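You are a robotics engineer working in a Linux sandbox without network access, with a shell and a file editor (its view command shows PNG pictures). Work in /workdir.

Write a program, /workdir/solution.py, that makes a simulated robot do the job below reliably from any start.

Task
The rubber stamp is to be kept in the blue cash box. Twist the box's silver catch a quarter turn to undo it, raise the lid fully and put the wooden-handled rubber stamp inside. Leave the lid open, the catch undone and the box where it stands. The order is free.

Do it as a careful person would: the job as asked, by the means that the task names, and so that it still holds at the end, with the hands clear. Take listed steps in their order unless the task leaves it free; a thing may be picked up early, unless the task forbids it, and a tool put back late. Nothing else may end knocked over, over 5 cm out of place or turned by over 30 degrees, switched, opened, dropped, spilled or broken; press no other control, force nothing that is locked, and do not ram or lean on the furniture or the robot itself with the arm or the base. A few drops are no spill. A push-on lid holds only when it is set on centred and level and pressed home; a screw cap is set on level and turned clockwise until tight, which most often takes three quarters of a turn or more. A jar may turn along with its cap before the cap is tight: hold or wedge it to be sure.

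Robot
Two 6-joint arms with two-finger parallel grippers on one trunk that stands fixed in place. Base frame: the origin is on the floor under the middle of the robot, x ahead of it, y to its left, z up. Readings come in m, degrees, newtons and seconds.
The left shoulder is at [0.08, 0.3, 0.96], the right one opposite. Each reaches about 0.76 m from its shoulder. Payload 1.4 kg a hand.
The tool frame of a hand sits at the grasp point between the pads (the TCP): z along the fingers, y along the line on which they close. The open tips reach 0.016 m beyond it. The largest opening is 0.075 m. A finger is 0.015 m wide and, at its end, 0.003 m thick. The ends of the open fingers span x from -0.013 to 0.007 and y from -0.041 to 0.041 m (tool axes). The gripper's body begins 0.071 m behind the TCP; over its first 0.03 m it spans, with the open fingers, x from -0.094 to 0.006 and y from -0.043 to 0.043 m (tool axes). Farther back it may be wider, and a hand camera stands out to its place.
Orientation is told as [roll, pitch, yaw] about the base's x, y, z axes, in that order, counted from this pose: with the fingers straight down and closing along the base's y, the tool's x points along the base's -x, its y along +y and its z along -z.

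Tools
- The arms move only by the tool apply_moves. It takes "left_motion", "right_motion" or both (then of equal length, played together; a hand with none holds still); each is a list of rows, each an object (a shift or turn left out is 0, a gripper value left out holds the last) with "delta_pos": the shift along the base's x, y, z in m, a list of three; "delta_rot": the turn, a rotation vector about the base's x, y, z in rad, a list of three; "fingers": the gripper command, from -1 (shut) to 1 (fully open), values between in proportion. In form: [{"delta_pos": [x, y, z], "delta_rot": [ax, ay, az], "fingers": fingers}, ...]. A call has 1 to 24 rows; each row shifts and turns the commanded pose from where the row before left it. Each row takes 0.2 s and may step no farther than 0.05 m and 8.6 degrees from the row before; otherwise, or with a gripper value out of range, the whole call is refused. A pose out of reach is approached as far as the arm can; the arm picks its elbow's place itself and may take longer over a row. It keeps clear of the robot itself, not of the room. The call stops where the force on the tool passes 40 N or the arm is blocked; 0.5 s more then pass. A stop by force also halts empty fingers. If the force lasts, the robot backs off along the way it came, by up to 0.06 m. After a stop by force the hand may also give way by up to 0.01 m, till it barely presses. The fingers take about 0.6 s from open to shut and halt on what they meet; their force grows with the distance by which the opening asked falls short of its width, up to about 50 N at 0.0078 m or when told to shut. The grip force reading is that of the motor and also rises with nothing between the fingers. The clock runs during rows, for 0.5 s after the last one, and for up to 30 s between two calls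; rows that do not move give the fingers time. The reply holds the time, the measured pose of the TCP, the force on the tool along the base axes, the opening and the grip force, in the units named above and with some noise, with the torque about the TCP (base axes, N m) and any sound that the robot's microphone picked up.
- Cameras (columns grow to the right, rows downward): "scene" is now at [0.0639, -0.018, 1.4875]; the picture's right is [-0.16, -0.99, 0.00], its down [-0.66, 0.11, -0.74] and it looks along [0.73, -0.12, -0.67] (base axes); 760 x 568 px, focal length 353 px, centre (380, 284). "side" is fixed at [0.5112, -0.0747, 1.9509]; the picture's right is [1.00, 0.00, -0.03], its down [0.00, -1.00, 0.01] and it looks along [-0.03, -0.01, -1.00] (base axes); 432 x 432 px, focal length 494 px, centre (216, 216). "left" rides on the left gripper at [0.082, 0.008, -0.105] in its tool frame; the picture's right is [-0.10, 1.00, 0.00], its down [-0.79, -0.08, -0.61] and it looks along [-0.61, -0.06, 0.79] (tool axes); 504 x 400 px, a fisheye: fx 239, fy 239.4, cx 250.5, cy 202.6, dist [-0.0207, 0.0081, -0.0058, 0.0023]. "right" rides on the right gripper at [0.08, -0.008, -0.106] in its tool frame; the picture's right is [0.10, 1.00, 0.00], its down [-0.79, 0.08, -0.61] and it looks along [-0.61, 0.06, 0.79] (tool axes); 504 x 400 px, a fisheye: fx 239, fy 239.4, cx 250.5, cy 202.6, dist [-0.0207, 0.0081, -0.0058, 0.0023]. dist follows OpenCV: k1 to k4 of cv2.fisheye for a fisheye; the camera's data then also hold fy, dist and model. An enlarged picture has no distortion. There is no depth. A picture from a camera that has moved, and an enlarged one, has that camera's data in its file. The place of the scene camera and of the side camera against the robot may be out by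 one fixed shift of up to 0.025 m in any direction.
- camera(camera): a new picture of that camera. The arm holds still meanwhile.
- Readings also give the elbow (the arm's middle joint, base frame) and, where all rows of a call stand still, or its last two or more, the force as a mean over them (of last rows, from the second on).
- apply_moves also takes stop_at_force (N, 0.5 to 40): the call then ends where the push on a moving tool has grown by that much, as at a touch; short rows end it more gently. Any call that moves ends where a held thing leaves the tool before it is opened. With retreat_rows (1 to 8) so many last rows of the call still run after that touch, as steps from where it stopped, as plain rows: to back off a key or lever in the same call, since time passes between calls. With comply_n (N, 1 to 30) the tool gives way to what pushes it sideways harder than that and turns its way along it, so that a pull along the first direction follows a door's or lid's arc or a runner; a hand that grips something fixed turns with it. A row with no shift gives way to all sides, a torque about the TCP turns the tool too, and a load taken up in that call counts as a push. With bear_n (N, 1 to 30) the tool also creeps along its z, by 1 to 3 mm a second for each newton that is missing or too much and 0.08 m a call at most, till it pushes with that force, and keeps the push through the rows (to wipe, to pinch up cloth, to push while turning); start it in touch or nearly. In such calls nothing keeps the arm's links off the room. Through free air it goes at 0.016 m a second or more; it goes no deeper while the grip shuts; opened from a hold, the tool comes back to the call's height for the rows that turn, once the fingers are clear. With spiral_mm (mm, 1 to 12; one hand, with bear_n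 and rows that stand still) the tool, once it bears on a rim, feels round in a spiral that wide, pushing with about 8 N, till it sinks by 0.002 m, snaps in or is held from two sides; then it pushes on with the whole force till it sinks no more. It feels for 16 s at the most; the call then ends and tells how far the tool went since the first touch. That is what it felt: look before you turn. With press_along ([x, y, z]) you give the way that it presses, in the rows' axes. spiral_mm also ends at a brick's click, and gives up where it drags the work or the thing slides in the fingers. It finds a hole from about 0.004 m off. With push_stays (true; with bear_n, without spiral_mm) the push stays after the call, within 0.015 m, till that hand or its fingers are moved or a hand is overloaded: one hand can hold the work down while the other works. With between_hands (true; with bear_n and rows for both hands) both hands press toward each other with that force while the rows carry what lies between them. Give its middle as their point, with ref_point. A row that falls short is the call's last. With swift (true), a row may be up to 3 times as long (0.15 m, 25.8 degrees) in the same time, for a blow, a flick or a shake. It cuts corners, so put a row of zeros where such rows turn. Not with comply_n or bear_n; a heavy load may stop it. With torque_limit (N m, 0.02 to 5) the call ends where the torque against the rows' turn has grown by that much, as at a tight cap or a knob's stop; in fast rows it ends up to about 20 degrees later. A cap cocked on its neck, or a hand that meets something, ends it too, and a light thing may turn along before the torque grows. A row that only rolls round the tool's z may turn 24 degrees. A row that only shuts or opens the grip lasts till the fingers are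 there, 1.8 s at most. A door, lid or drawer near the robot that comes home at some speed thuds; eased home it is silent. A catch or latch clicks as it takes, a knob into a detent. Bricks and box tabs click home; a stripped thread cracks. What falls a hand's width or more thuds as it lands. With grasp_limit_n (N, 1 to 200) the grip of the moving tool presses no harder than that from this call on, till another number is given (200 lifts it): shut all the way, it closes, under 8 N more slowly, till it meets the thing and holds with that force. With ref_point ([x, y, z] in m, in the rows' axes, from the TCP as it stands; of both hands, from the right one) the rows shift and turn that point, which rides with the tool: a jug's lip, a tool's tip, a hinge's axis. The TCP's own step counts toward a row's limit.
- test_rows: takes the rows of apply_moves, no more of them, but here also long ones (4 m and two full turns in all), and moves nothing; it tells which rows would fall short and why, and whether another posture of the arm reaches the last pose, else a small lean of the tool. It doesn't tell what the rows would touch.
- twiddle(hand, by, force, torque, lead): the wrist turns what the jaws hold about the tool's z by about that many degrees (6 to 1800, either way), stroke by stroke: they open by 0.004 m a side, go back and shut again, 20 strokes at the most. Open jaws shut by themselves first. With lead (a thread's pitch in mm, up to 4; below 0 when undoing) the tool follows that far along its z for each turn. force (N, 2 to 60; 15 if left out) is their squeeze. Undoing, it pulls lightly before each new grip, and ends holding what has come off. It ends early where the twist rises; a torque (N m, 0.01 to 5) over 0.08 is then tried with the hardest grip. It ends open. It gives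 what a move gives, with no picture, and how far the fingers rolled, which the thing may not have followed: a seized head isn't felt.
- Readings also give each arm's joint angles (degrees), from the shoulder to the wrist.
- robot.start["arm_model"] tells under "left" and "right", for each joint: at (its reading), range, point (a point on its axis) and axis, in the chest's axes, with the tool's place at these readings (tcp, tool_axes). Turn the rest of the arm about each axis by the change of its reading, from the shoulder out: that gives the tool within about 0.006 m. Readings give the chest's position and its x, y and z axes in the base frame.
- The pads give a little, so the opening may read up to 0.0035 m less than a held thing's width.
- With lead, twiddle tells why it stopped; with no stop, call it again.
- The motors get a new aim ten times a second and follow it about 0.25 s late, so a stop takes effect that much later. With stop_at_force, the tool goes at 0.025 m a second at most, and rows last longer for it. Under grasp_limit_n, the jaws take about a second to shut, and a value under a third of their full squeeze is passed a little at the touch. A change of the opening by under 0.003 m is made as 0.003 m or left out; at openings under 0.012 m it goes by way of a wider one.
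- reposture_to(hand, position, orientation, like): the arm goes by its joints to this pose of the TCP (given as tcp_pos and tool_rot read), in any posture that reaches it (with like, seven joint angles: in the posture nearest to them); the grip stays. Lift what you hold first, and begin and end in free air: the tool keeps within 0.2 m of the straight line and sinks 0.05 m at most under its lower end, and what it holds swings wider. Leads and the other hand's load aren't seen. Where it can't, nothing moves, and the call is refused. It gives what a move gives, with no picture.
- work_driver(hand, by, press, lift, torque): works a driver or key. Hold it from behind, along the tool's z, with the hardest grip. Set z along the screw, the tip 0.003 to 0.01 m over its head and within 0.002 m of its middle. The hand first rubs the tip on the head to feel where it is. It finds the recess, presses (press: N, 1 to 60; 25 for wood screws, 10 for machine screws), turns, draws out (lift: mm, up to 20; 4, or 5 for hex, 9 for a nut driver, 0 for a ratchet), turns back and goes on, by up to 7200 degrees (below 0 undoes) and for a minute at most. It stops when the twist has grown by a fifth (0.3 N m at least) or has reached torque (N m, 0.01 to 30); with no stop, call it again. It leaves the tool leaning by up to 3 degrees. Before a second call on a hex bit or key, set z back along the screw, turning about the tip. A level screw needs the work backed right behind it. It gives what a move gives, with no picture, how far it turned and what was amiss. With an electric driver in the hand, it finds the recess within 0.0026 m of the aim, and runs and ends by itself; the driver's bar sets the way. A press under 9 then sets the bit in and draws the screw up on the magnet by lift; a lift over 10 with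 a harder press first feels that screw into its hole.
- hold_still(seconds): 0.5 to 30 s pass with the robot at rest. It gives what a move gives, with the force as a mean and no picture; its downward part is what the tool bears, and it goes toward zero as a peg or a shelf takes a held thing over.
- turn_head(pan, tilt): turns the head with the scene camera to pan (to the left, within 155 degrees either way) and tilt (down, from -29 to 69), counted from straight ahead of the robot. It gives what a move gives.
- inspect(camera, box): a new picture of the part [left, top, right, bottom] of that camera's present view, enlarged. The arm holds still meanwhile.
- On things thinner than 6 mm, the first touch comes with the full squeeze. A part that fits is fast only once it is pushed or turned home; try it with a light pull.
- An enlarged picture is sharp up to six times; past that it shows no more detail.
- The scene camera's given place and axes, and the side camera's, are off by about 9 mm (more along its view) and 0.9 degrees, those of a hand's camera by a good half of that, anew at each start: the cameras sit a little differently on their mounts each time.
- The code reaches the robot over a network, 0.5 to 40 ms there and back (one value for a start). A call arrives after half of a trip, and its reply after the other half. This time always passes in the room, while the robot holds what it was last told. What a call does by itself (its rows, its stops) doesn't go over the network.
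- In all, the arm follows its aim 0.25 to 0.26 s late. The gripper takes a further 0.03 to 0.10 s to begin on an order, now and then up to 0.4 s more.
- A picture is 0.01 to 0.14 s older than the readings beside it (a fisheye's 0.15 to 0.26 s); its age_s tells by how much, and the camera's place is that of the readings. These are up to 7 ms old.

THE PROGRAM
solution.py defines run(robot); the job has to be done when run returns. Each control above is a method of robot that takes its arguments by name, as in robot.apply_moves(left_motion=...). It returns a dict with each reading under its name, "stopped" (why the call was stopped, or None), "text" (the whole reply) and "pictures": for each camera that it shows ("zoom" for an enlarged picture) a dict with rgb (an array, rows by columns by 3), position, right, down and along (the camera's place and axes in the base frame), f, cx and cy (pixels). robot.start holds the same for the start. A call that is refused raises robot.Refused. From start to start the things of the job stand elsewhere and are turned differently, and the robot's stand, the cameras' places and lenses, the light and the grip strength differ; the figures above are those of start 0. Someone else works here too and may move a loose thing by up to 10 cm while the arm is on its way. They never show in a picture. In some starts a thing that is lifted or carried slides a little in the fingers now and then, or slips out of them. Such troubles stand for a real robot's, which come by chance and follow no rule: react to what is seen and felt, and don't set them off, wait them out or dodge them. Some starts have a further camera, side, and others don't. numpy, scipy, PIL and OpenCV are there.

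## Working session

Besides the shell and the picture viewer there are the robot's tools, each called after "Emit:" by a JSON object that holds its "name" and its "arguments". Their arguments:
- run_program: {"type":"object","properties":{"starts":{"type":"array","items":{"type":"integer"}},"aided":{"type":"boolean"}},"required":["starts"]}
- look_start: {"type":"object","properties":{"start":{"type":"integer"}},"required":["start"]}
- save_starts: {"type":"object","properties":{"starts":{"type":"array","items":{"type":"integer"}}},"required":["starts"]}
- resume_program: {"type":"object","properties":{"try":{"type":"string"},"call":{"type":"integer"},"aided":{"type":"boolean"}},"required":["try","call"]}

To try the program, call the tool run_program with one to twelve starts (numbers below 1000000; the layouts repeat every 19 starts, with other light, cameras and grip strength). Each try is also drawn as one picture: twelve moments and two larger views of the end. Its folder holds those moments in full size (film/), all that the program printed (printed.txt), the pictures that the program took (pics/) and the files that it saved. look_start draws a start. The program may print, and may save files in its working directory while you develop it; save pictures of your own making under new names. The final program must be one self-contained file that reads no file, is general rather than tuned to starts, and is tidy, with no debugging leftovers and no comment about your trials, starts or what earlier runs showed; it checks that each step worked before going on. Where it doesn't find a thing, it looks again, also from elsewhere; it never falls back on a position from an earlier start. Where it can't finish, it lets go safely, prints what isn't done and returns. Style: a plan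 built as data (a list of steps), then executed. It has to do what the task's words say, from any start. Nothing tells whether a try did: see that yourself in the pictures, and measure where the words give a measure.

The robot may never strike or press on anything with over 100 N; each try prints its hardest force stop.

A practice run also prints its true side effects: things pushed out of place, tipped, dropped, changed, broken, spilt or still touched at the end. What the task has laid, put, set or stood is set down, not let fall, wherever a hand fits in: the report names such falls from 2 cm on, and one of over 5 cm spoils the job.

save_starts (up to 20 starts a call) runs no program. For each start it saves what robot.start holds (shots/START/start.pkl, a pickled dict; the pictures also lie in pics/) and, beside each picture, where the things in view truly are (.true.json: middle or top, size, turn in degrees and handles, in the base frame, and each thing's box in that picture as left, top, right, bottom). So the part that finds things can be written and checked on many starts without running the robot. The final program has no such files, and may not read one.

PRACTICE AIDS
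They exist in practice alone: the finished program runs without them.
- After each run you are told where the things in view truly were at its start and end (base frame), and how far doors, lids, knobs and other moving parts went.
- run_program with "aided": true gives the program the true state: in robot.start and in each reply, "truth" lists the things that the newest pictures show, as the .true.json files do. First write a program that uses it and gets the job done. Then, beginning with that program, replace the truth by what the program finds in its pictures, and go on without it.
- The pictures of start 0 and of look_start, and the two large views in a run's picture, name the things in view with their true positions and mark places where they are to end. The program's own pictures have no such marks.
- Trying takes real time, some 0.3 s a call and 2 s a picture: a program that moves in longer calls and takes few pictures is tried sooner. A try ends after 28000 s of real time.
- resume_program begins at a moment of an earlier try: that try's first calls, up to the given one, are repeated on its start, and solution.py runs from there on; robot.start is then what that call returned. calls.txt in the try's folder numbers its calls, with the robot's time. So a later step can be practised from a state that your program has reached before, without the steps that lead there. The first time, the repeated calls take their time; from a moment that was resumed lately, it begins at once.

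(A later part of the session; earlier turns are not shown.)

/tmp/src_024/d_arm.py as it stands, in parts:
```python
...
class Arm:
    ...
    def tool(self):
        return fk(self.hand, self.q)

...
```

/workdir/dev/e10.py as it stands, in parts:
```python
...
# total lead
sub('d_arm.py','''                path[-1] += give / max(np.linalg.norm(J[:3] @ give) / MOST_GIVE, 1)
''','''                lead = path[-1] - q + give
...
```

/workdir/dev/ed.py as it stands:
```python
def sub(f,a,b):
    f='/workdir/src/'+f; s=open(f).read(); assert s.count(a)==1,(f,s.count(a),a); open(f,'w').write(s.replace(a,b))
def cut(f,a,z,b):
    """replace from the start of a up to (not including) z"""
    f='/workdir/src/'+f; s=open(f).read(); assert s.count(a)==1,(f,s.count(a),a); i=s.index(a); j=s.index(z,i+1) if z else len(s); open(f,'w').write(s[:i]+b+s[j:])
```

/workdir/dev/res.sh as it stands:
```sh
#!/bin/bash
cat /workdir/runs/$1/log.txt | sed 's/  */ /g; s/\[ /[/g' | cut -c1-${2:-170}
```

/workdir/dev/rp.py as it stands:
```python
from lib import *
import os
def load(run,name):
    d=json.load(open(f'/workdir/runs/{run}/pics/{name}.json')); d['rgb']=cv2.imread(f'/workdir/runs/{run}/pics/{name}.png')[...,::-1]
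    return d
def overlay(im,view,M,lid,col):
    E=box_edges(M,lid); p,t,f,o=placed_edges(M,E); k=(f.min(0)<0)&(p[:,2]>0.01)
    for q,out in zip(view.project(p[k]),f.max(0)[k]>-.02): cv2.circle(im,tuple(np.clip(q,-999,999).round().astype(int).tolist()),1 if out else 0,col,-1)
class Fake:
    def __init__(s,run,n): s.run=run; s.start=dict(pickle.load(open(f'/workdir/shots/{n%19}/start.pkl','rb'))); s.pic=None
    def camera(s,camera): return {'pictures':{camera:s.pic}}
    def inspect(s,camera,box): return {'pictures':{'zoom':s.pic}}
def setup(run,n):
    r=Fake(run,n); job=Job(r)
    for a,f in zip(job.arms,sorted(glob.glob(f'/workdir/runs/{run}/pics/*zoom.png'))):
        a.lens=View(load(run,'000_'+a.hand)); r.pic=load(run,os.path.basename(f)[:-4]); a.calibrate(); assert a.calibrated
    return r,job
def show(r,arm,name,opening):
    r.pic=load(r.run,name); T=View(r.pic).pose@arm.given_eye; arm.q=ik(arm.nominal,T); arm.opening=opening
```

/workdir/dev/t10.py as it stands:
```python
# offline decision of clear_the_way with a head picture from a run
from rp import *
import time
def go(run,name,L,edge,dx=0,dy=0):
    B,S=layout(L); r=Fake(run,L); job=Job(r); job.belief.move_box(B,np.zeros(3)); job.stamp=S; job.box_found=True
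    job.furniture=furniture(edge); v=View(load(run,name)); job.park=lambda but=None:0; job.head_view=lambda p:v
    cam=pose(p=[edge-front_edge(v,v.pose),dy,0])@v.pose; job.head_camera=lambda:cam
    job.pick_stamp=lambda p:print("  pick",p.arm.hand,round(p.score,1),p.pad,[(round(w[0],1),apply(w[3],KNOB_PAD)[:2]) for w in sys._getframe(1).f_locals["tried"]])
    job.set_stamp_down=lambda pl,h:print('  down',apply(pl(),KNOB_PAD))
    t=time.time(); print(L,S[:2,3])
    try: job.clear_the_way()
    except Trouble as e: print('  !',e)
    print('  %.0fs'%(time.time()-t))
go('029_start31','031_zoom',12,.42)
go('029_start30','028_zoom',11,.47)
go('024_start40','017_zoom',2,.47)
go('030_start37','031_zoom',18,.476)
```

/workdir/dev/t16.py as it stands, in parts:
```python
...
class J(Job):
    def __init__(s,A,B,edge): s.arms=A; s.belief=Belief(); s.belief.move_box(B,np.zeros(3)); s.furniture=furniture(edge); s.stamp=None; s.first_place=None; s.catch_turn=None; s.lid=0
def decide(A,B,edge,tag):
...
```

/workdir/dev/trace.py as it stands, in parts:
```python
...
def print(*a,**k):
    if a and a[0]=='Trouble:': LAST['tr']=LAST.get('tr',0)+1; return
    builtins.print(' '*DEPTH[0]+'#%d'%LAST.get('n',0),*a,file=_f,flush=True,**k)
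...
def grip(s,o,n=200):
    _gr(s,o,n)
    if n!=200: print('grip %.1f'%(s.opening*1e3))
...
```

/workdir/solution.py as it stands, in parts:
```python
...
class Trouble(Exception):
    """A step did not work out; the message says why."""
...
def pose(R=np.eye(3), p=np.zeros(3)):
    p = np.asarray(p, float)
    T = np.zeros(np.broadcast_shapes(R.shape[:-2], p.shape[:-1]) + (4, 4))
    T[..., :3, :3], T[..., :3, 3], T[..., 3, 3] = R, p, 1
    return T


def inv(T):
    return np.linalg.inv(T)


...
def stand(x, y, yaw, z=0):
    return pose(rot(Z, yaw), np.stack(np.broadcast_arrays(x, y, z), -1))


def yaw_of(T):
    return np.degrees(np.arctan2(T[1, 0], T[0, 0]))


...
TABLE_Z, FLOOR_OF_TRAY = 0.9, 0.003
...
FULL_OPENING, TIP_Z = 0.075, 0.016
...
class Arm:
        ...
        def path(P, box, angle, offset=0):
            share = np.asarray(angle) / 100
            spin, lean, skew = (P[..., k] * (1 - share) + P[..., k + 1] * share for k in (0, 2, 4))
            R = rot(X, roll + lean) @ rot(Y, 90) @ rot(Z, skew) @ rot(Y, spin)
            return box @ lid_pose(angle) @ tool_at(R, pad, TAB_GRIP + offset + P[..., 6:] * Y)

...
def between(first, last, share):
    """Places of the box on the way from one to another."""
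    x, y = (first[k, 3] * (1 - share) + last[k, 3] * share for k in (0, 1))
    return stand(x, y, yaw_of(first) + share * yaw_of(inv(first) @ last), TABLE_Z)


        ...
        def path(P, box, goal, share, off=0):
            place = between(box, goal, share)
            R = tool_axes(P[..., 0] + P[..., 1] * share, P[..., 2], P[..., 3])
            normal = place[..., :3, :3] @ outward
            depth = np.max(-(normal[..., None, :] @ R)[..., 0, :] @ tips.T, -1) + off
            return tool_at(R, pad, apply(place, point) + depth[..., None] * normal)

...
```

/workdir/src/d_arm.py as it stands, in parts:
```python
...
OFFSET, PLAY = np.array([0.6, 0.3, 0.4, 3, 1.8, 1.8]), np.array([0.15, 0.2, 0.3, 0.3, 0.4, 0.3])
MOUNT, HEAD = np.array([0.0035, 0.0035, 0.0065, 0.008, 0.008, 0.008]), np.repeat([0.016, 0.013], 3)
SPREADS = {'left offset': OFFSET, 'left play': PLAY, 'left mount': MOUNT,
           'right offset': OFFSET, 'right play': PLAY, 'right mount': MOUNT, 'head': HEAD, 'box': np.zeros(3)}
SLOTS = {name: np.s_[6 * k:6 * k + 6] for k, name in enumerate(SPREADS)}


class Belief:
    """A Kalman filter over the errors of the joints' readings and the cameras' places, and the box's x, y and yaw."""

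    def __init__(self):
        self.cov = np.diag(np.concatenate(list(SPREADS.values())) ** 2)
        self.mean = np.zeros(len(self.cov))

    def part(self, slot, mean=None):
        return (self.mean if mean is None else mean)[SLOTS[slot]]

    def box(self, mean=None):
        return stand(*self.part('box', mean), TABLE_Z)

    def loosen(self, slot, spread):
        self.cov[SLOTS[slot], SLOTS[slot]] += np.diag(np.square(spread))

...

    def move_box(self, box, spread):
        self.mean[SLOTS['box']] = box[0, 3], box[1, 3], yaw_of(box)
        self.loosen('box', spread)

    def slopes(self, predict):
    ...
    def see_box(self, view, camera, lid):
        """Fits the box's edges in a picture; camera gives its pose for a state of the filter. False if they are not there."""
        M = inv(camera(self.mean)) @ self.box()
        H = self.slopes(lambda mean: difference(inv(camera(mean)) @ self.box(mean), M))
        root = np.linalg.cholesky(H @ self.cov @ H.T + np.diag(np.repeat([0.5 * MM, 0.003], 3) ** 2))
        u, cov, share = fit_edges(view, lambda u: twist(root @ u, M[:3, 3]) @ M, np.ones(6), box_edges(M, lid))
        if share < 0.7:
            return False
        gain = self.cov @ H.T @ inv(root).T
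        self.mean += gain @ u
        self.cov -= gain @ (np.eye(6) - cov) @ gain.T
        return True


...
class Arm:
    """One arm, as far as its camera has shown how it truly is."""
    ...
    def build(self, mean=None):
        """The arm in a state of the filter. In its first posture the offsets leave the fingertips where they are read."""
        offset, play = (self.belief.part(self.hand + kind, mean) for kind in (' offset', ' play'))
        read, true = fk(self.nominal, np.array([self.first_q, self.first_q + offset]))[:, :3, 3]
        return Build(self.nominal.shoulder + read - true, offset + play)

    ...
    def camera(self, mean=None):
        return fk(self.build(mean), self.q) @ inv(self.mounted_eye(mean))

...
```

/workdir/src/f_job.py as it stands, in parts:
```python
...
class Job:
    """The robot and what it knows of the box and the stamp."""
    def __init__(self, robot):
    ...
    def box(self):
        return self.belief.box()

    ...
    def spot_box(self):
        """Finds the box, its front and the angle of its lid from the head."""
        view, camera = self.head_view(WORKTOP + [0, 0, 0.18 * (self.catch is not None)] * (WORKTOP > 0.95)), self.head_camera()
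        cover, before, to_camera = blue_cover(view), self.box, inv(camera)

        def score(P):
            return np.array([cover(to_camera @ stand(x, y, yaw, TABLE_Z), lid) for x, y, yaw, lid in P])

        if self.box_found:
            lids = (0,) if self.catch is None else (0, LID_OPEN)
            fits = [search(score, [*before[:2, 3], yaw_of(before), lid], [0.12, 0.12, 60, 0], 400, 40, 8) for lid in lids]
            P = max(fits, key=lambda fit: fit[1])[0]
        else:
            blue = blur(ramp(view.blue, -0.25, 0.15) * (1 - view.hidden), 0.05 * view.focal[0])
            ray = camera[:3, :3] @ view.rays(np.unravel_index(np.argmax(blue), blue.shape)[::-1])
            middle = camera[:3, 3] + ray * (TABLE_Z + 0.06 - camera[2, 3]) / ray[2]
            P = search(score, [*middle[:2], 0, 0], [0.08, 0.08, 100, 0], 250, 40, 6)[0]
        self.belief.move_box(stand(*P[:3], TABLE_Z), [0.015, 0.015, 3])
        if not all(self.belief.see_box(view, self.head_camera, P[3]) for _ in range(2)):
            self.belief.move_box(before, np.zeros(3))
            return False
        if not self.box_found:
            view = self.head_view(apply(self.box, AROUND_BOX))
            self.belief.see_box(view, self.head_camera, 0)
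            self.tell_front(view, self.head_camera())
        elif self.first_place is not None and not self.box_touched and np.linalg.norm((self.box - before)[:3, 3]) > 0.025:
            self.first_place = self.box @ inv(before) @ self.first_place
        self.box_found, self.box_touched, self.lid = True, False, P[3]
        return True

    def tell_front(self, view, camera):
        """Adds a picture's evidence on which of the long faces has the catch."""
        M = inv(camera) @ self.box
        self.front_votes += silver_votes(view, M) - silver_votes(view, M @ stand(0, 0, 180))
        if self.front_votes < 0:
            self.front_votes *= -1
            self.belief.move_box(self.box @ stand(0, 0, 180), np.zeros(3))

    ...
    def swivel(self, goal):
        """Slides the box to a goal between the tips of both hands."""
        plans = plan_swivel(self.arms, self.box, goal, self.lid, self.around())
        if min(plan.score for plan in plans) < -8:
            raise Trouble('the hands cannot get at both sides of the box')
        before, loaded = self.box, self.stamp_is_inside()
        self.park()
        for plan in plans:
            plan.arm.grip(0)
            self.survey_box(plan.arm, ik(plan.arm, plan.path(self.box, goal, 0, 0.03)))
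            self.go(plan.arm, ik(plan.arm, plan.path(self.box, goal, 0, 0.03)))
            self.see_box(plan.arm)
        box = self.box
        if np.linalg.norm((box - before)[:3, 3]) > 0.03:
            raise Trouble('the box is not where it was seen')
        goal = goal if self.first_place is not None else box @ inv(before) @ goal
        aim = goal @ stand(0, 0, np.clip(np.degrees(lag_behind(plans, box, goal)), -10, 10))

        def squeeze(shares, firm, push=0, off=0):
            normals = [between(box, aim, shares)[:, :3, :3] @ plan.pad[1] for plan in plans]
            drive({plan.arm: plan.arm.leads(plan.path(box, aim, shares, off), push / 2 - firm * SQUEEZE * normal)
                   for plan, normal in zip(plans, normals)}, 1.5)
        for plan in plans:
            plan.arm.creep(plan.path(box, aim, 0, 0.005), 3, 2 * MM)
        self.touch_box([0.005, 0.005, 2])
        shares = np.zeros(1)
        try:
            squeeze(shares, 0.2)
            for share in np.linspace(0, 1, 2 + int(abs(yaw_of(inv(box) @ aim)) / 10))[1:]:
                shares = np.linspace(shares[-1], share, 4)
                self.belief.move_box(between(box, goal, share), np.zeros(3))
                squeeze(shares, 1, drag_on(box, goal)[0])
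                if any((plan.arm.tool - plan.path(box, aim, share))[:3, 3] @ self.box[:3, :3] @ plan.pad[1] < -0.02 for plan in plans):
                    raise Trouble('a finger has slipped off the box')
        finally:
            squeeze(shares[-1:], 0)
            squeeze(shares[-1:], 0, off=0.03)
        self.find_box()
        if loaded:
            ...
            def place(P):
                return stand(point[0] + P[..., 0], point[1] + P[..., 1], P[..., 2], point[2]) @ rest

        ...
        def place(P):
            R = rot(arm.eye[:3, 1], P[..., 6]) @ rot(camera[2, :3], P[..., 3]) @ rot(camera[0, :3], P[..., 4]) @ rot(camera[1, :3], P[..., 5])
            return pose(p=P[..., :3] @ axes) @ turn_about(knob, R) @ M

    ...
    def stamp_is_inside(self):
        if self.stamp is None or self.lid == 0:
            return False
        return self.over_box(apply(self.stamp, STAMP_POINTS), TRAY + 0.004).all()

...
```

Emit:
{"name": "run_program", "arguments": {"starts": [61,60,62,63,64,75], "aided": true}}

```text
start 61: the program ran to its end; ended at 389 s after 235 calls; force stops 0; side effects: none; picture: runs/033_start61/film.png
truly, at the start (base frame, m): cash box catch middle [0.769, 0.175, 0.937], turned to 0.0 degrees (shut 0.0, open 90.0); cash box lid middle [0.706, 0.107, 0.976], turned to -0.0 degrees (shut 0.0, open 105.0); rubber stamp middle [0.591, -0.117, 0.939], turned -76.0 degrees; cash box middle [0.706, 0.102, 0.927], turned -129.0 degrees; stock card middle [0.57, 0.44, 0.9], turned -90.0 degrees; top side drawer unit drawer middle [0.712, 0.25, 0.773], slid to 0.0 (shut 0.0, open 0.475); microfibre cloth middle [0.701, -0.479, 0.903], its own corners [[0.531, -0.645, 0.903], [0.855, -0.647, 0.904], [0.863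, -0.324, 0.903], [0.54, -0.322, 0.905]], 100% lying open; ink pad middle [0.76, 0.35, 0.908], turned 0.0 degrees; coin middle [0.78, -0.14, 0.901], turned 60.0 degrees; side cupboard door middle [0.515, -0.352, 0.485], turned to 0.0 degrees (shut 0.0, open 108.0); second side drawer unit drawer middle [0.712, 0.25, 0.619], slid to 0.0 (shut 0.0, open 0.475); coin middle [0.78, -0.1, 0.901], turned 30.0 degrees
truly, at the end (base frame, m): cash box catch middle [0.786, 0.175, 0.927], turned to 90.0 degrees (shut 0.0, open 90.0); cash box lid middle [0.629, 0.011, 1.038], turned to 105.0 degrees (shut 0.0, open 105.0); rubber stamp middle [0.662, 0.136, 0.943], turned -90.0 degrees; cash box middle [0.717, 0.107, 0.927], turned -131.0 degrees; stock card middle [0.57, 0.44, 0.9], turned -90.0 degrees; microfibre cloth middle [0.701, -0.479, 0.903], its own corners [[0.531, -0.645, 0.903], [0.855, -0.647, 0.904], [0.863, -0.324, 0.903], [0.54, -0.322, 0.905]], 100% lying open
truly, parts that move: cash box catch turns from 0 (shut) to 90 (open) degrees: 0 at the start, 0 to 90 on the way, 90 at the end; cash box lid turns from 0 (shut) to 105 (open) degrees: -0 at the start, -0 to 105 on the way, 105 at the end; top side drawer unit drawer slides from 0 (shut) to 475 (open) mm: 0 at the start, 0 to 0 on the way, 0 at the end; side cupboard door turns from 0 (shut) to 108 (open) degrees: 0 at the start, 0 to 0 on the way, 0 at the end; second side drawer unit drawer slides from 0 (shut) to 475 (open) mm: 0 at the start, 0 to 0 on the way, 0 at the end; stapler arm turns from 0 (shut) to 9 (open) degrees: -0 at the start, -0 to -0 on the way, -0 at the end

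start 60: the program ran to its end; ended at 219 s after 160 calls; force stops 0; side effects: none; picture: runs/033_start60/film.png
truly, at the start (base frame, m): cash box catch middle [0.563, -0.026, 0.937], turned to 0.0 degrees (shut 0.0, open 90.0); cash box lid middle [0.623, -0.096, 0.976], turned to -0.0 degrees (shut 0.0, open 105.0); rubber stamp middle [0.829, -0.23, 0.939], turned 143.0 degrees; cash box middle [0.628, -0.097, 0.927], turned -46.0 degrees; stock card middle [0.57, 0.24, 0.9], turned -90.0 degrees; coin middle [0.78, -0.3, 0.901], turned 30.0 degrees; coin middle [0.78, -0.34, 0.901], turned 60.0 degrees; coin middle [0.78, -0.26, 0.901], turned 0.0 degrees; ink pad middle [0.76, 0.15, 0.908], turned 0.0 degrees; top side drawer unit drawer middle [0.712, 0.05, 0.773], slid to 0.0 (shut 0.0, open 0.475)
truly, at the end (base frame, m): cash box catch middle [0.57, -0.014, 0.927], turned to 90.0 degrees (shut 0.0, open 90.0); cash box lid middle [0.712, -0.19, 1.038], turned to 105.0 degrees (shut 0.0, open 105.0); rubber stamp middle [0.617, -0.1, 0.943], turned 175.0 degrees; cash box middle [0.628, -0.091, 0.927], turned -49.0 degrees; stock card middle [0.57, 0.24, 0.9], turned -90.0 degrees
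truly, parts that move: cash box catch turns from 0 (shut) to 90 (open) degrees: 0 at the start, 0 to 90 on the way, 90 at the end; cash box lid turns from 0 (shut) to 105 (open) degrees: -0 at the start, -0 to 105 on the way, 105 at the end; top side drawer unit drawer slides from 0 (shut) to 475 (open) mm: 0 at the start, 0 to 0 on the way, 0 at the end; stapler arm turns from 0 (shut) to 9 (open) degrees: -0 at the start, -0 to -0 on the way, -0 at the end; second side drawer unit drawer slides from 0 (shut) to 475 (open) mm: 0 at the start, 0 to 0 on the way, 0 at the end

start 62: the program ran to its end; ended at 205 s after 154 calls; force stops 0; side effects: none; picture: runs/033_start62/film.png
truly, at the start (base frame, m): cash box catch middle [0.45, -0.017, 0.937], turned to 0.0 degrees (shut 0.0, open 90.0); cash box lid middle [0.541, -0.034, 0.976], turned to -0.0 degrees (shut 0.0, open 105.0); rubber stamp middle [0.734, -0.177, 0.939], turned -96.0 degrees; cash box middle [0.545, -0.032, 0.927], turned -8.0 degrees; stock card middle [0.57, 0.34, 0.9], turned -90.0 degrees; top side drawer unit drawer middle [0.712, 0.15, 0.773], slid to 0.0 (shut 0.0, open 0.475); ink pad middle [0.76, 0.25, 0.908], turned 0.0 degrees; coin middle [0.78, -0.24, 0.901], turned 60.0 degrees; coin middle [0.78, -0.2, 0.901], turned 30.0 degrees; coin middle [0.78, -0.16, 0.901], turned 0.0 degrees; microfibre cloth middle [0.701, -0.579, 0.903], its own corners [[0.531, -0.745, 0.903], [0.855, -0.747, 0.904], [0.863, -0.424, 0.903], [0.54, -0.422, 0.905]], 100% lying open; second side drawer unit drawer middle [0.712, 0.15, 0.619], slid to 0.0 (shut 0.0, open 0.475); side cupboard door middle [0.515, -0.452, 0.485], turned to 0.0 degrees (shut 0.0, open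 108.0)
truly, at the end (base frame, m): cash box catch middle [0.45, -0.012, 0.927], turned to 90.0 degrees (shut 0.0, open 90.0); cash box lid middle [0.673, -0.052, 1.038], turned to 105.0 degrees (shut 0.0, open 105.0); rubber stamp middle [0.551, -0.029, 0.943], turned -103.0 degrees; cash box middle [0.545, -0.032, 0.927], turned -8.0 degrees; stock card middle [0.57, 0.34, 0.9], turned -90.0 degrees; microfibre cloth middle [0.701, -0.579, 0.903], its own corners [[0.531, -0.745, 0.903], [0.855, -0.747, 0.904], [0.863, -0.424, 0.903], [0.54, -0.422, 0.905]], 100% lying open
truly, parts that move: cash box catch turns from 0 (shut) to 90 (open) degrees: 0 at the start, 0 to 90 on the way, 90 at the end; cash box lid turns from 0 (shut) to 105 (open) degrees: -0 at the start, -0 to 105 on the way, 105 at the end; top side drawer unit drawer slides from 0 (shut) to 475 (open) mm: 0 at the start, 0 to 0 on the way, 0 at the end; second side drawer unit drawer slides from 0 (shut) to 475 (open) mm: 0 at the start, 0 to 0 on the way, 0 at the end; side cupboard door turns from 0 (shut) to 108 (open) degrees: 0 at the start, 0 to 0 on the way, 0 at the end; spray bottle trigger turns from 0 (shut) to 20 (open) degrees: -0 at the start, -0 to -0 on the way, -0 at the end

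start 63: the program ran to its end; ended at 174 s after 125 calls; force stops 0; side effects: none; picture: runs/033_start63/film.png
truly, at the start (base frame, m): cash box catch middle [0.495, 0.079, 0.937], turned to 0.0 degrees (shut 0.0, open 90.0); cash box lid middle [0.587, 0.087, 0.976], turned to -0.0 degrees (shut 0.0, open 105.0); rubber stamp middle [0.584, -0.161, 0.939], turned 138.0 degrees; cash box middle [0.591, 0.09, 0.927], turned 8.0 degrees; stock card middle [0.57, 0.34, 0.9], turned -90.0 degrees; top side drawer unit drawer middle [0.712, 0.15, 0.773], slid to 0.0 (shut 0.0, open 0.475); ink pad middle [0.76, 0.25, 0.908], turned 0.0 degrees; coin middle [0.78, -0.24, 0.901], turned 60.0 degrees; coin middle [0.78, -0.2, 0.901], turned 30.0 degrees; coin middle [0.78, -0.16, 0.901], turned 0.0 degrees; microfibre cloth middle [0.701, -0.579, 0.903], its own corners [[0.531, -0.745, 0.903], [0.855, -0.747, 0.904], [0.863, -0.424, 0.903], [0.54, -0.422, 0.905]], 100% lying open; second side drawer unit drawer middle [0.712, 0.15, 0.619], slid to 0.0 (shut 0.0, open 0.475); side cupboard door middle [0.515, -0.452, 0.485], turned to 0.0 degrees (shut 0.0, open 108.0)
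truly, at the end (base frame, m): cash box catch middle [0.495, 0.083, 0.927], turned to 90.0 degrees (shut 0.0, open 90.0); cash box lid middle [0.721, 0.105, 1.038], turned to 105.0 degrees (shut 0.0, open 105.0); rubber stamp middle [0.563, 0.065, 0.943], turned 160.0 degrees; cash box middle [0.592, 0.089, 0.927], turned 8.0 degrees; stock card middle [0.57, 0.34, 0.9], turned -90.0 degrees; microfibre cloth middle [0.701, -0.579, 0.903], its own corners [[0.531, -0.745, 0.903], [0.855, -0.747, 0.904], [0.863, -0.424, 0.903], [0.54, -0.422, 0.905]], 100% lying open
truly, parts that move: cash box catch turns from 0 (shut) to 90 (open) degrees: 0 at the start, 0 to 90 on the way, 90 at the end; cash box lid turns from 0 (shut) to 105 (open) degrees: -0 at the start, -0 to 105 on the way, 105 at the end; top side drawer unit drawer slides from 0 (shut) to 475 (open) mm: 0 at the start, 0 to 0 on the way, 0 at the end; second side drawer unit drawer slides from 0 (shut) to 475 (open) mm: 0 at the start, 0 to 0 on the way, 0 at the end; side cupboard door turns from 0 (shut) to 108 (open) degrees: 0 at the start, 0 to 0 on the way, 0 at the end; stapler arm turns from 0 (shut) to 9 (open) degrees: -0 at the start, -0 to -0 on the way, -0 at the end

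start 64: the program ran to its end; ended at 164 s after 115 calls; force stops 0; side effects: none; picture: runs/033_start64/film.png
truly, at the start (base frame, m): cash box catch middle [0.521, -0.063, 0.937], turned to 0.0 degrees (shut 0.0, open 90.0); cash box lid middle [0.609, -0.034, 0.976], turned to -0.0 degrees (shut 0.0, open 105.0); rubber stamp middle [0.676, -0.27, 0.939], turned 120.0 degrees; cash box middle [0.612, -0.03, 0.927], turned 21.0 degrees; stock card middle [0.57, 0.34, 0.9], turned -90.0 degrees; top side drawer unit drawer middle [0.712, 0.15, 0.773], slid to 0.0 (shut 0.0, open 0.475); ink pad middle [0.76, 0.25, 0.908], turned 0.0 degrees; coin middle [0.78, -0.24, 0.901], turned 60.0 degrees; coin middle [0.78, -0.2, 0.901], turned 30.0 degrees; coin middle [0.78, -0.16, 0.901], turned 0.0 degrees; microfibre cloth middle [0.701, -0.579, 0.903], its own corners [[0.531, -0.745, 0.903], [0.855, -0.747, 0.904], [0.863, -0.424, 0.903], [0.54, -0.422, 0.905]], 100% lying open; side cupboard door middle [0.515, -0.452, 0.485], turned to 0.0 degrees (shut 0.0, open 108.0); second side drawer unit drawer middle [0.712, 0.15, 0.619], slid to 0.0 (shut 0.0, open 0.475)
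truly, at the end (base frame, m): cash box catch middle [0.52, -0.058, 0.927], turned to 90.0 degrees (shut 0.0, open 90.0); cash box lid middle [0.735, 0.015, 1.038], turned to 105.0 degrees (shut 0.0, open 105.0); rubber stamp middle [0.617, -0.027, 0.943], turned 142.0 degrees; cash box middle [0.613, -0.03, 0.927], turned 21.0 degrees; stock card middle [0.57, 0.34, 0.9], turned -90.0 degrees
truly, parts that move: cash box catch turns from 0 (shut) to 90 (open) degrees: 0 at the start, 0 to 90 on the way, 90 at the end; cash box lid turns from 0 (shut) to 105 (open) degrees: -0 at the start, -0 to 105 on the way, 105 at the end; top side drawer unit drawer slides from 0 (shut) to 475 (open) mm: 0 at the start, 0 to 0 on the way, 0 at the end; side cupboard door turns from 0 (shut) to 108 (open) degrees: 0 at the start, 0 to 0 on the way, 0 at the end; second side drawer unit drawer slides from 0 (shut) to 475 (open) mm: 0 at the start, 0 to 0 on the way, 0 at the end; stapler arm turns from 0 (shut) to 9 (open) degrees: -0 at the start, -0 to -0 on the way, -0 at the end

start 75: the program ran to its end; ended at 457 s after 262 calls; force stops 0; side effects: none; picture: runs/033_start75/film.png
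truly, at the start (base frame, m): cash box catch middle [0.684, -0.145, 0.937], turned to 0.0 degrees (shut 0.0, open 90.0); cash box lid middle [0.592, -0.133, 0.976], turned to -0.0 degrees (shut 0.0, open 105.0); rubber stamp middle [0.634, -0.344, 0.939], turned 121.0 degrees; cash box middle [0.588, -0.135, 0.927], turned 175.0 degrees; stock card middle [0.57, 0.29, 0.9], turned -90.0 degrees; ink pad middle [0.76, 0.2, 0.908], turned 0.0 degrees; top side drawer unit drawer middle [0.712, 0.1, 0.773], slid to 0.0 (shut 0.0, open 0.475)
truly, at the end (base frame, m): cash box catch middle [0.683, -0.154, 0.928], turned to 85.9 degrees (shut 0.0, open 90.0); cash box lid middle [0.459, -0.119, 1.038], turned to 105.0 degrees (shut 0.0, open 105.0); rubber stamp middle [0.57, -0.169, 0.943], turned -152.0 degrees; cash box middle [0.588, -0.136, 0.927], turned 174.0 degrees; stock card middle [0.57, 0.29, 0.9], turned -90.0 degrees
truly, parts that move: cash box catch turns from 0 (shut) to 90 (open) degrees: 0 at the start, 0 to 85.9 on the way, 85.9 at the end; cash box lid turns from 0 (shut) to 105 (open) degrees: -0 at the start, -0 to 105 on the way, 105 at the end; top side drawer unit drawer slides from 0 (shut) to 475 (open) mm: 0 at the start, 0 to 0 on the way, 0 at the end; spray bottle trigger turns from 0 (shut) to 20 (open) degrees: -0 at the start, -0 to -0 on the way, -0 at the end; stapler arm turns from 0 (shut) to 9 (open) degrees: -0 at the start, -0 to -0 on the way, -0 at the end; second side drawer unit drawer slides from 0 (shut) to 475 (open) mm: 0 at the start, 0 to 0 on the way, 0 at the end
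```

```bash
cd /workdir; for r in runs/033_start{61,60,62,63,64,75}; do echo == $r; ./dev/res.sh $(basename $r) 135 | grep -E "False|!|swivel|STOP|TEXT|END|see_catch|creep"; done; ./dev/res.sh 033_start75 135 | grep -A14 "make_room the catch" | tail -3;  ./dev/res.sh 033_start75 135 | grep -E "press.* l-0" 
```

```text
== runs/033_start61
 #53 swivel T[c0 l-0 box [0.679, 0.057] -110 st [0.591, -0.117, 0.939] t0] 83s
 #58 see_catch 2.5 T[c0 l-0 box [0.679, 0.057] -110 st [0.591, -0.117, 0.939] t0] 
 #88 see_catch 87.5 T[c90 l-0 box [0.679, 0.057] -110 st [0.591, -0.117, 0.939] t0] 
 #115 swivel T[c90 l-0 box [0.699, 0.103] -127 st [0.591, -0.117, 0.939] t0] 54s
#168 swivel T[c90 l105 box [0.717, 0.107] -131 st [0.591, -0.117, 0.939] t0] 73s
 #227 creep off [0.5 -0.4 -4.8] q3 54
#235 END T[c90 l105 box [0.717, 0.107] -131 st [0.662, 0.136, 0.943] t0] 581s cpu 123s
== runs/033_start60
 #48 creep off [-0.1 0.6 -5.8] q3 91
 #65 see_catch 0.0 T[c0 l-0 box [0.628, -0.097] -46 st [0.713, -0.356, 0.939] t0] 
 #92 see_catch 90.0 T[c90 l-0 box [0.628, -0.097] -46 st [0.713, -0.356, 0.939] t0] 
 #152 creep off [0.2 0.4 -3.7] q3 64
#160 END T[c90 l105 box [0.628, -0.091] -49 st [0.617, -0.1, 0.943] t0] 306s cpu 27s
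== runs/033_start62
 #45 creep off [-0.9 1.8 -6.3] q3 62
 #61 see_catch -2.5 T[c0 l-0 box [0.545, -0.032] -8 st [0.7, -0.28, 0.939] t0] 8s
 #89 see_catch 90.0 T[c90 l-0 box [0.545, -0.032] -8 st [0.7, -0.28, 0.939] t0] 
#154 END T[c90 l105 box [0.545, -0.032] -8 st [0.551, -0.029, 0.943] t0] 308s cpu 29s
== runs/033_start63
 #32 see_catch -2.5 T[c0 l-0 box [0.591, 0.09] 8 st [0.584, -0.161, 0.939] t0] 
 #58 see_catch 90.0 T[c90 l-0 box [0.591, 0.09] 8 st [0.584, -0.161, 0.939] t0] 
#125 END T[c90 l105 box [0.592, 0.089] 8 st [0.563, 0.065, 0.943] t0] 249s cpu 30s
== runs/033_start64
 #32 see_catch 0.0 T[c0 l-0 box [0.612, -0.03] 21 st [0.676, -0.27, 0.939] t0] 
 #55 see_catch 90.0 T[c90 l-0 box [0.612, -0.03] 21 st [0.676, -0.27, 0.939] t0] 
#115 END T[c90 l105 box [0.613, -0.03] 21 st [0.617, -0.027, 0.943] t0] 250s cpu 26s
== runs/033_start75
 #48 creep off [-5.0 0.2 -12.9] q3 28
 #53 creep off [0.6 0.3 9.5] q3 24
 #92 swivel T[c0 l-0 box [0.594, -0.134] -138 st [0.787, -0.405, 0.939] t0] 80s
 #97 see_catch 5.0 T[c0 l-0 box [0.594, -0.134] -138 st [0.787, -0.405, 0.939] t0] 9s
 #127 see_catch 82.5 T[c86 l-0 box [0.594, -0.134] -138 st [0.787, -0.405, 0.939] t0] 
#186 swivel T[c86 l105 box [0.588, -0.136] 174 st [0.787, -0.405, 0.939] t0] 80s
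 #209 creep off [-0.4 1.5 -6.5] q3 68
 #230 creep off [1.0 0.6 -3.6] q3 43
 #239 creep off [0.1 -0.5 3.6] q3 26
 #254 creep off [-1.7 0.7 -2.4] q3 59
#262 END T[c86 l105 box [0.588, -0.136] 174 st [0.57, -0.169, 0.943] t0] 717s cpu 149s
 #115 lead l 49 mm 7 deg [-0.1 2.6 0.4 4.3 0.3 1.0]
 #115 press [-110.0 10.1 42.2] off [2.1 2.6 -8.4] c64 l-0 [0.594, -0.134]
 #116 press [-110.0 14.1 42.2] off [2.3 1.0 -13.1] c86 l-0 [0.594, -0.134]
 #111 press [-110.0 -0.9 42.2] off [0.9 -1.0 -2.2] c1 l-0 [0.594, -0.134]
 #112 press [-110.0 -0.9 42.2] off [1.2 -0.2 -3.7] c2 l-0 [0.594, -0.134]
 #113 press [-110.0 2.1 42.2] off [2.0 -0.2 -3.6] c13 l-0 [0.594, -0.134]
 #114 press [-110.0 6.1 42.2] off [2.0 1.4 -4.4] c36 l-0 [0.594, -0.134]
 #115 press [-110.0 10.1 42.2] off [2.1 2.6 -8.4] c64 l-0 [0.594, -0.134]
 #116 press [-110.0 14.1 42.2] off [2.3 1.0 -13.1] c86 l-0 [0.594, -0.134]
 #121 press [-107.0 12.5 31.5] off [-0.0 0.9 -0.4] c85 l-0 [0.594, -0.134]
 #122 press [-107.0 12.5 31.5] off [-0.3 0.1 -2.2] c86 l-0 [0.594, -0.134]
```

```bash
cd /workdir; for r in runs/02[89]* runs/03*; do echo "$(basename $r): $(./dev/res.sh $(basename $r) 90 | grep -E 'check_grip' | sed 's/.*check_grip //; s/knob//; s/ up / /; s/ op / /' | tr '\n' ';' | tr -s ' ')"; done | cut -c1-230; grep -l -i -E "left the tool|slip" runs/*/log.txt runs/*/calls.txt runs/*/printed.txt 2>/dev/null | head
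```

```text
028_start10: 0.71 [-9.8 1.1 -2.1] 1.00 29.3 ;0.67 [-12.9 -1.1 -3.0] 0.97 29.3 ;
028_start13: 0.72 [-2.7 1.9 11.5] 1.00 30.3 ;0.77 [-0.8 2.1 10.8] 1.00 30.3 ;0.74 [4.5 1.5 8.0] 1.00 30.3 ;0.80 [1.9 2.8 12.2] 1.00 30.3 ;
028_start38: 0.80 [0.8 0.2 4.5] 1.00 30.3 ;0.80 [-2.4 2.7 8.5] 1.00 30.3 ;
028_start42: 0.67 [-1.9 -0.4 6.9] 1.00 30.2 ;0.68 [-3.2 2.1 8.2] 0.99 30.2 ;0.66 [-6.7 1.1 0.2] 1.00 30.2 ;0.67 [-4.1 -0.5 9.7] 0.98 29.9 ;
029_start29: 0.65 [-5.1 1.8 0.6] 1.00 29.5 ;0.55 [-6.4 0.9 7.1] 1.00 29.5 ;0.79 [-1.5 -2.7 6.9] 1.00 30.2 ;0.79 [-4.6 0.5 14.2] 1.00 30.2 ;
029_start30: 0.76 [-0.3 0.4 10.6] 0.99 32.2 ;0.89 [-2.4 1.7 11.9] 0.96 31.9 ;0.73 [-3.8 -0.7 7.7] 1.00 30.2 ;0.92 [-5.5 -0.4 15.8] 1.00 30.2 ;
029_start31: 
029_start34: 0.58 [-1.3 0.3 6.2] 1.00 30.1 ;0.63 [-2.0 -1.4 4.1] 1.00 30.1 ;0.66 [-9.7 -1.2 6.4] 1.00 30.2 ;0.77 [-5.5 -0.3 13.3] 0.97 30.2 ;
030_start35: 0.61 [-2.6 3.1 7.6] 1.00 30.1 ;0.79 [-3.0 0.6 6.5] 1.00 30.1 ;0.74 [-6.1 -1.0 12.8] 1.00 30.4 ;0.76 [-9.6 -1.0 16.5] 1.00 30.4 ;
030_start36: 0.72 [-7.0 1.2 4.1] 0.98 30.2 ;0.76 [-8.8 2.8 13.9] 1.00 30.2 ;
030_start37: 0.82 [0.2 -0.3 1.1] 1.00 30.0 ;0.88 [1.7 0.2 2.7] 1.00 30.4 ;
030_start50: 0.56 [1.1 1.9 5.5] 0.99 30.2 ;0.76 [-0.8 0.2 8.9] 1.00 30.1 ;0.75 [-7.5 0.3 0.7] 0.99 29.7 ;0.72 [-5.5 0.2 4.5] 1.00 29.7 ;
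031_start49: 0.85 [0.4 1.2 11.0] 1.00 33.3 ;0.80 [0.5 0.4 11.1] 1.00 33.3 ;0.75 [-3.3 0.2 7.1] 1.00 29.9 ;0.87 [-4.4 0.3 13.4] 1.00 29.9 ;
031_start55: 0.66 [-3.1 -1.2 6.8] 0.98 30.2 ;0.93 [-3.9 -0.4 5.9] 1.00 30.2 ;
031_start56: 0.89 [2.6 0.3 4.3] 0.99 32.1 ;0.88 [2.7 0.1 5.2] 0.99 32.1 ;0.85 [-2.6 -1.5 6.5] 1.00 32.1 ;0.78 [-3.4 1.1 10.6] 0.97 32.1 ;0.83 [-1.2 0.4 1.7] 1.00 30.2 ;0.89 [-2.4 0.6 2.5] 1.00 30.2 ;
031_start69: 0.75 [-1.0 0.6 1.4] 0.97 30.0 ;0.79 [-4.2 -0.1 5.9] 1.00 30.0 ;0.75 [-5.2 0.6 3.2] 1.00 30.3 ;0.72 [-3.2 2.5 6.4] 1.00 30.3 ;
032_start58: 0.68 [-3.3 0.8 6.0] 1.00 30.2 ;0.75 [-2.8 1.0 5.1] 0.99 30.2 ;0.69 [-4.7 -0.7 9.1] 0.95 29.9 ;0.82 [-6.6 -0.3 9.7] 0.96 29.9 ;
032_start59: 0.65 [0.2 -2.2 9.3] 0.99 33.0 ;0.68 [0.7 1.2 13.7] 0.96 31.4 ;0.72 [-8.3 -1.1 8.2] 0.97 30.4 ;0.88 [-11.0 -0.3 15.9] 0.99 30.4 ;
032_start61: 0.76 [-1.0 0.1 -0.7] 1.00 30.0 ;0.76 [-1.6 -0.3 0.8] 1.00 30.0 ;
032_start65: 0.45 [2.6 0.6 7.6] 1.00 29.9 ;0.40 [2.6 0.6 7.6] 1.00 29.9 ;0.78 [-9.2 -0.4 -0.3] 1.00 29.9 ;0.79 [-12.9 -0.3 3.1] 1.00 29.9 ;
032_start66: 0.81 [-3.9 -1.2 4.3] 1.00 30.2 ;0.82 [-5.1 -0.8 10.8] 0.99 30.2 ;0.67 [-5.1 -0.7 5.0] 1.00 30.2 ;0.64 [-6.7 -0.5 11.4] 1.00 30.2 ;
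032_start71: 0.79 [-6.9 0.2 5.8] 1.00 30.3 ;0.90 [-11.6 0.5 9.4] 0.99 30.3 ;
033_start60: 0.80 [-0.4 -0.3 16.0] 0.99 33.1 ;0.59 [3.1 0.9 20.2] 0.97 30.6 ;0.69 [-9.7 -1.2 2.2] 1.00 30.2 ;0.83 [-10.9 -0.6 8.3] 1.00 29.9 ;
033_start61: 0.76 [-1.4 0.0 4.1] 1.00 30.0 ;0.73 [-2.7 1.8 5.9] 1.00 30.0 ;0.74 [0.3 -0.4 3.2] 1.00 30.0 ;0.73 [-2.8 -0.7 6.2] 1.00 30.0 ;
033_start62: 0.79 [-3.8 0.1 2.4] 1.00 30.1 ;0.69 [-2.7 0.5 1.5] 1.00 30.1 ;0.66 [-3.0 -0.5 9.1] 1.00 30.1 ;0.84 [-5.4 -0.5 8.6] 1.00 30.1 ;
033_start63: 0.91 [-0.4 -0.2 1.9] 1.00 30.2 ;0.96 [-0.4 -0.2 2.7] 1.00 30.2 ;
033_start64: 0.73 [-2.9 -0.1 6.1] 1.00 30.1 ;0.95 [-9.1 3.8 11.1] 1.00 30.1 ;
033_start75: 0.81 [-0.4 3.1 6.6] 0.97 32.4 ;0.76 [0.5 1.8 5.8] 0.98 32.0 ;0.68 [-1.0 0.1 7.9] 0.99 31.7 ;0.77 [-2.7 0.8 11.2] 0.98 31.7 ;0.74 [-1.2 0.7 10.5] 1.00 30.2 ;0.87 [-2.0 1.0 10.2] 1.00 30.2 ;
runs/020_start46/log.txt
runs/024_start38/log.txt
runs/029_start30/log.txt
runs/032_start61/log.txt
```

```bash
cd /workdir/dev; grep -n "first_place\|self.home\|box_touched" ../src/*.py | cut -c1-170
```

```text
../src/f_job.py:20:        self.hands_up = self.box_found = self.box_measured = self.box_touched = False
../src/f_job.py:22:        self.first_place = self.catch_turn = self.stamp = self.holder = self.held = self.taken_at = None
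../src/f_job.py:33:        return self.box if self.first_place is None else self.first_place
../src/f_job.py:137:        elif self.first_place is not None and not self.box_touched and np.linalg.norm((self.box - before)[:3, 3]) > 0.025:
../src/f_job.py:138:            self.first_place = self.box @ inv(before) @ self.first_place
../src/f_job.py:139:        self.box_found, self.box_touched, self.lid = True, False, P[3]
../src/f_job.py:180:        self.first_place, self.box_touched = self.home, True
../src/f_job.py:231:        goal = goal if self.first_place is not None else box @ inv(before) @ goal
../src/f_job.py:274:        self.swivel(self.home)
../src/f_job.py:277:        return self.box_is_at(self.home, 0.022)
../src/f_job.py:284:        if self.catch_turn is None or plan_catch(self.arms, self.home @ self.catch_turn, around).score < FEASIBLE:
../src/f_job.py:285:            planners = [plan_catch] if plan_lid(self.arms, self.home, around).score > FEASIBLE else [plan_lid, plan_catch]
../src/f_job.py:286:            self.catch_turn = inv(self.home) @ self.nearest_place(*planners, start=self.home, stamp=stamp)
../src/f_job.py:287:        return self.home @ self.catch_turn
../src/f_job.py:372:        if not self.box_is_back() and plan_lid(self.arms, self.home, self.around()).score > COMFORTABLE:
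../src/f_job.py:623:        around = self.furniture + box_parts(self.home, LID_OPEN)
../src/f_job.py:625:        ways += [(drop.arm, drop.pad, 10 * np.linalg.norm(knobs - drop.path(self.home)[:3, 3], axis=1)) for drop in self.drops(self.home, self.arms)]
../src/f_job.py:637:        knobs, room = self.free_spots([self.box, self.home, *places])
../src/f_job.py:665:        slides = [] if self.box_is_at(place) else [(self.home, place), (place, self.home)]
../src/f_job.py:674:        freely, later = work(around), self.best_pick(self.home, LID_OPEN)
../src/f_job.py:675:        places = [between(self.home, place, share) for share in (0.3, 0.6, 1)]
```

```bash
cd /workdir/dev; cat > e17.py <<'E'
from ed import *
cut('d_arm.py',"SPREADS = {'left offset'","    def __init__(self):\n        self.cov",'''SPREADS = {'left offset': OFFSET, 'left play': PLAY, 'left mount': MOUNT,
           'right offset': OFFSET, 'right play': PLAY, 'right mount': MOUNT,
           'head': HEAD, 'box': np.zeros(3), 'home': np.zeros(3)}
SLOT_ENDS = np.cumsum([len(spread) for spread in SPREADS.values()])
SLOTS = {name: slice(end - len(SPREADS[name]), end) for name, end in zip(SPREADS, SLOT_ENDS)}


class Belief:
    """A Kalman filter over the errors of the joints' readings and of the cameras' places.

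    It also holds the x, y and yaw of the box and of its home, the place where it stood before it was touched.
    """

''')
sub('d_arm.py','''    def box(self, mean=None):
        return stand(*self.part('box', mean), TABLE_Z)
''','''    def place(self, slot, mean=None):
        return stand(*self.part(slot, mean), TABLE_Z)
''')
sub('d_arm.py','''    def move_box(self, box, spread):
        self.mean[SLOTS['box']] = box[0, 3], box[1, 3], yaw_of(box)
        self.loosen('box', spread)
''','''    def move(self, slot, place, spread=(0, 0, 0)):
        self.mean[SLOTS[slot]] = place[0, 3], place[1, 3], yaw_of(place)
        self.loosen(slot, spread)

    def mark_home(self):
        for values in (self.mean, self.cov, self.cov.T):
            values[SLOTS['home']] = values[SLOTS['box']]
''')
sub('d_arm.py',"M = inv(camera(self.mean)) @ self.box()","M = inv(camera(self.mean)) @ self.place('box')")
sub('d_arm.py',"@ self.box(mean), M)","@ self.place('box', mean), M)")
sub('f_job.py',"return self.belief.box()","return self.belief.place('box')")
sub('f_job.py',"self.box_measured = self.box_touched = False","self.box_measured = self.box_touched = self.home_marked = False")
sub('f_job.py',"self.first_place = self.catch_turn =","self.catch_turn =")
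sub('f_job.py',"return self.box if self.first_place is None else self.first_place","return self.belief.place('home' if self.home_marked else 'box')")
sub('f_job.py',"self.belief.move_box(stand(*P[:3], TABLE_Z), [0.015, 0.015, 3])","self.belief.move('box', stand(*P[:3], TABLE_Z), [0.015, 0.015, 3])")
sub('f_job.py',"self.belief.move_box(before, np.zeros(3))","self.belief.move('box', before)")
sub('f_job.py','''        elif self.first_place is not None and not self.box_touched and np.linalg.norm((self.box - before)[:3, 3]) > 0.025:
            self.first_place = self.box @ inv(before) @ self.first_place
''','''        elif self.home_marked and not self.box_touched and np.linalg.norm((self.box - before)[:3, 3]) > 0.025:
            self.belief.move('home', self.box @ inv(before) @ self.home)
''')
sub('f_job.py',"self.belief.move_box(self.box @ stand(0, 0, 180), np.zeros(3))","self.belief.move('box', self.box @ stand(0, 0, 180))")
sub('f_job.py','''        self.first_place, self.box_touched = self.home, True
''','''        if not self.home_marked:
            self.belief.mark_home()
        self.home_marked = self.box_touched = True
''')
sub('f_job.py',"before, loaded = self.box, self.stamp_is_inside()","before, from_home, loaded = self.box, inv(self.home) @ goal, self.stamp_is_inside()")
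sub('f_job.py',"        box = self.box\n        if np.linalg.norm((box - before)","        box, goal = self.box, self.home @ from_home\n        if np.linalg.norm((box - before)")
sub('f_job.py',"        goal = goal if self.first_place is not None else box @ inv(before) @ goal\n","")
sub('f_job.py',"self.belief.move_box(between(box, goal, share), np.zeros(3))","self.belief.move('box', between(box, goal, share))")
E
python3 e17.py; sed -i "s/belief.move_box(B,np.zeros(3))/belief.move('box',B)/; s/s.first_place=None/s.home_marked=False/" t16.py t10.py; grep -n "move_box\|first_place" ../src/*.py trace.py rp.py mock.py
cat > fault.py <<'E'

# ---- fault injection (practice only)
FAULTS=dict(FAULTS)
_tr=Arm.travel
def travel(s,path):
    j=JOB[0]
    if j.holder is s:
        LAST['carry']=LAST.get('carry',0)+1
        f=FAULTS.get('slip%d'%LAST['carry'])
        if f is not None:
            _tr(s,path[:max(1,int(f*len(path)))]); s.grip(FULL_OPENING); s.grip(0,25); print('FAULT slip',s.tool[:3,3]); raise Trouble('the held thing left the tool')
    _tr(s,path)
Arm.travel=travel
_ss=Job.see_stamp
def see_stamp(s,arm,shift):
    if s.holder is None and sys._getframe(1).f_code.co_name=='pick_stamp':
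        _ss(s,arm,shift); LAST['near']=LAST.get('near',0)+1
        f=FAULTS.get('late%d'%LAST['near'])
        if f is not None: s.stamp=pose(p=np.r_[f,0])@s.stamp; print('FAULT late',f)
    else: _ss(s,arm,shift)
Job.see_stamp=see_stamp
_fs=Job.find_stamp
def find_stamp(s):
    _fs(s); LAST['fs']=LAST.get('fs',0)+1
    f=FAULTS.get('early%d'%LAST['fs'])
    if f is not None: s.stamp=pose(p=np.r_[f,0])@s.stamp; print('FAULT early',f)
Job.find_stamp=find_stamp
_ji2=Job.__init__
def ji2(s,r):
    _ji2(s,r); key=tuple(np.round(TR['rubber stamp']['centre'][:2],2)); FAULTS.update(FAULTS.get(key,{})); print('FAULTS',key,FAULTS.get(key))
Job.__init__=ji2
import sys
MAXTR=12
E
cat > buildf.sh <<'E'
#!/bin/bash
cd /workdir/dev; ./build.sh 2400 trace.py; (echo "FAULTS=$1"; cat fault.py) >> ../solution.py
E
chmod +x buildf.sh
./buildf.sh "{(0.58,-0.16):dict(slip1=0.7),(0.68,-0.27):dict(early1=(0.06,-0.06),slip1=0.95),(0.73,-0.18):dict(slip1=0.5,slip3=0.5),(0.83,-0.23):dict(late1=(-0.05,-0.04),slip2=0.6)}"; OMP_NUM_THREADS=1 timeout 300 python3 mock.py 6 | tail -3; head -3 /tmp/log.txt | cut -c1-150; tail -3 /tmp/log.txt | cut -c1-150
```

```text
mock ok 6 111 calls 470 rows
#0 FAULTS (np.float64(0.58), np.float64(-0.16)) {'slip1': 0.7}
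  #39 tell_front 13.1 yaw 7 
 #39 spot_box True [589.3  94.8] 7.3 lid 0 
 #143 see_catch ! the box is not where it was seen
 #143 ABORT
 #143 END T[c0 l-0 box [0.591, 0.09] 8 st [0.584, -0.161, 0.939] t0] 52s cpu 52s
```

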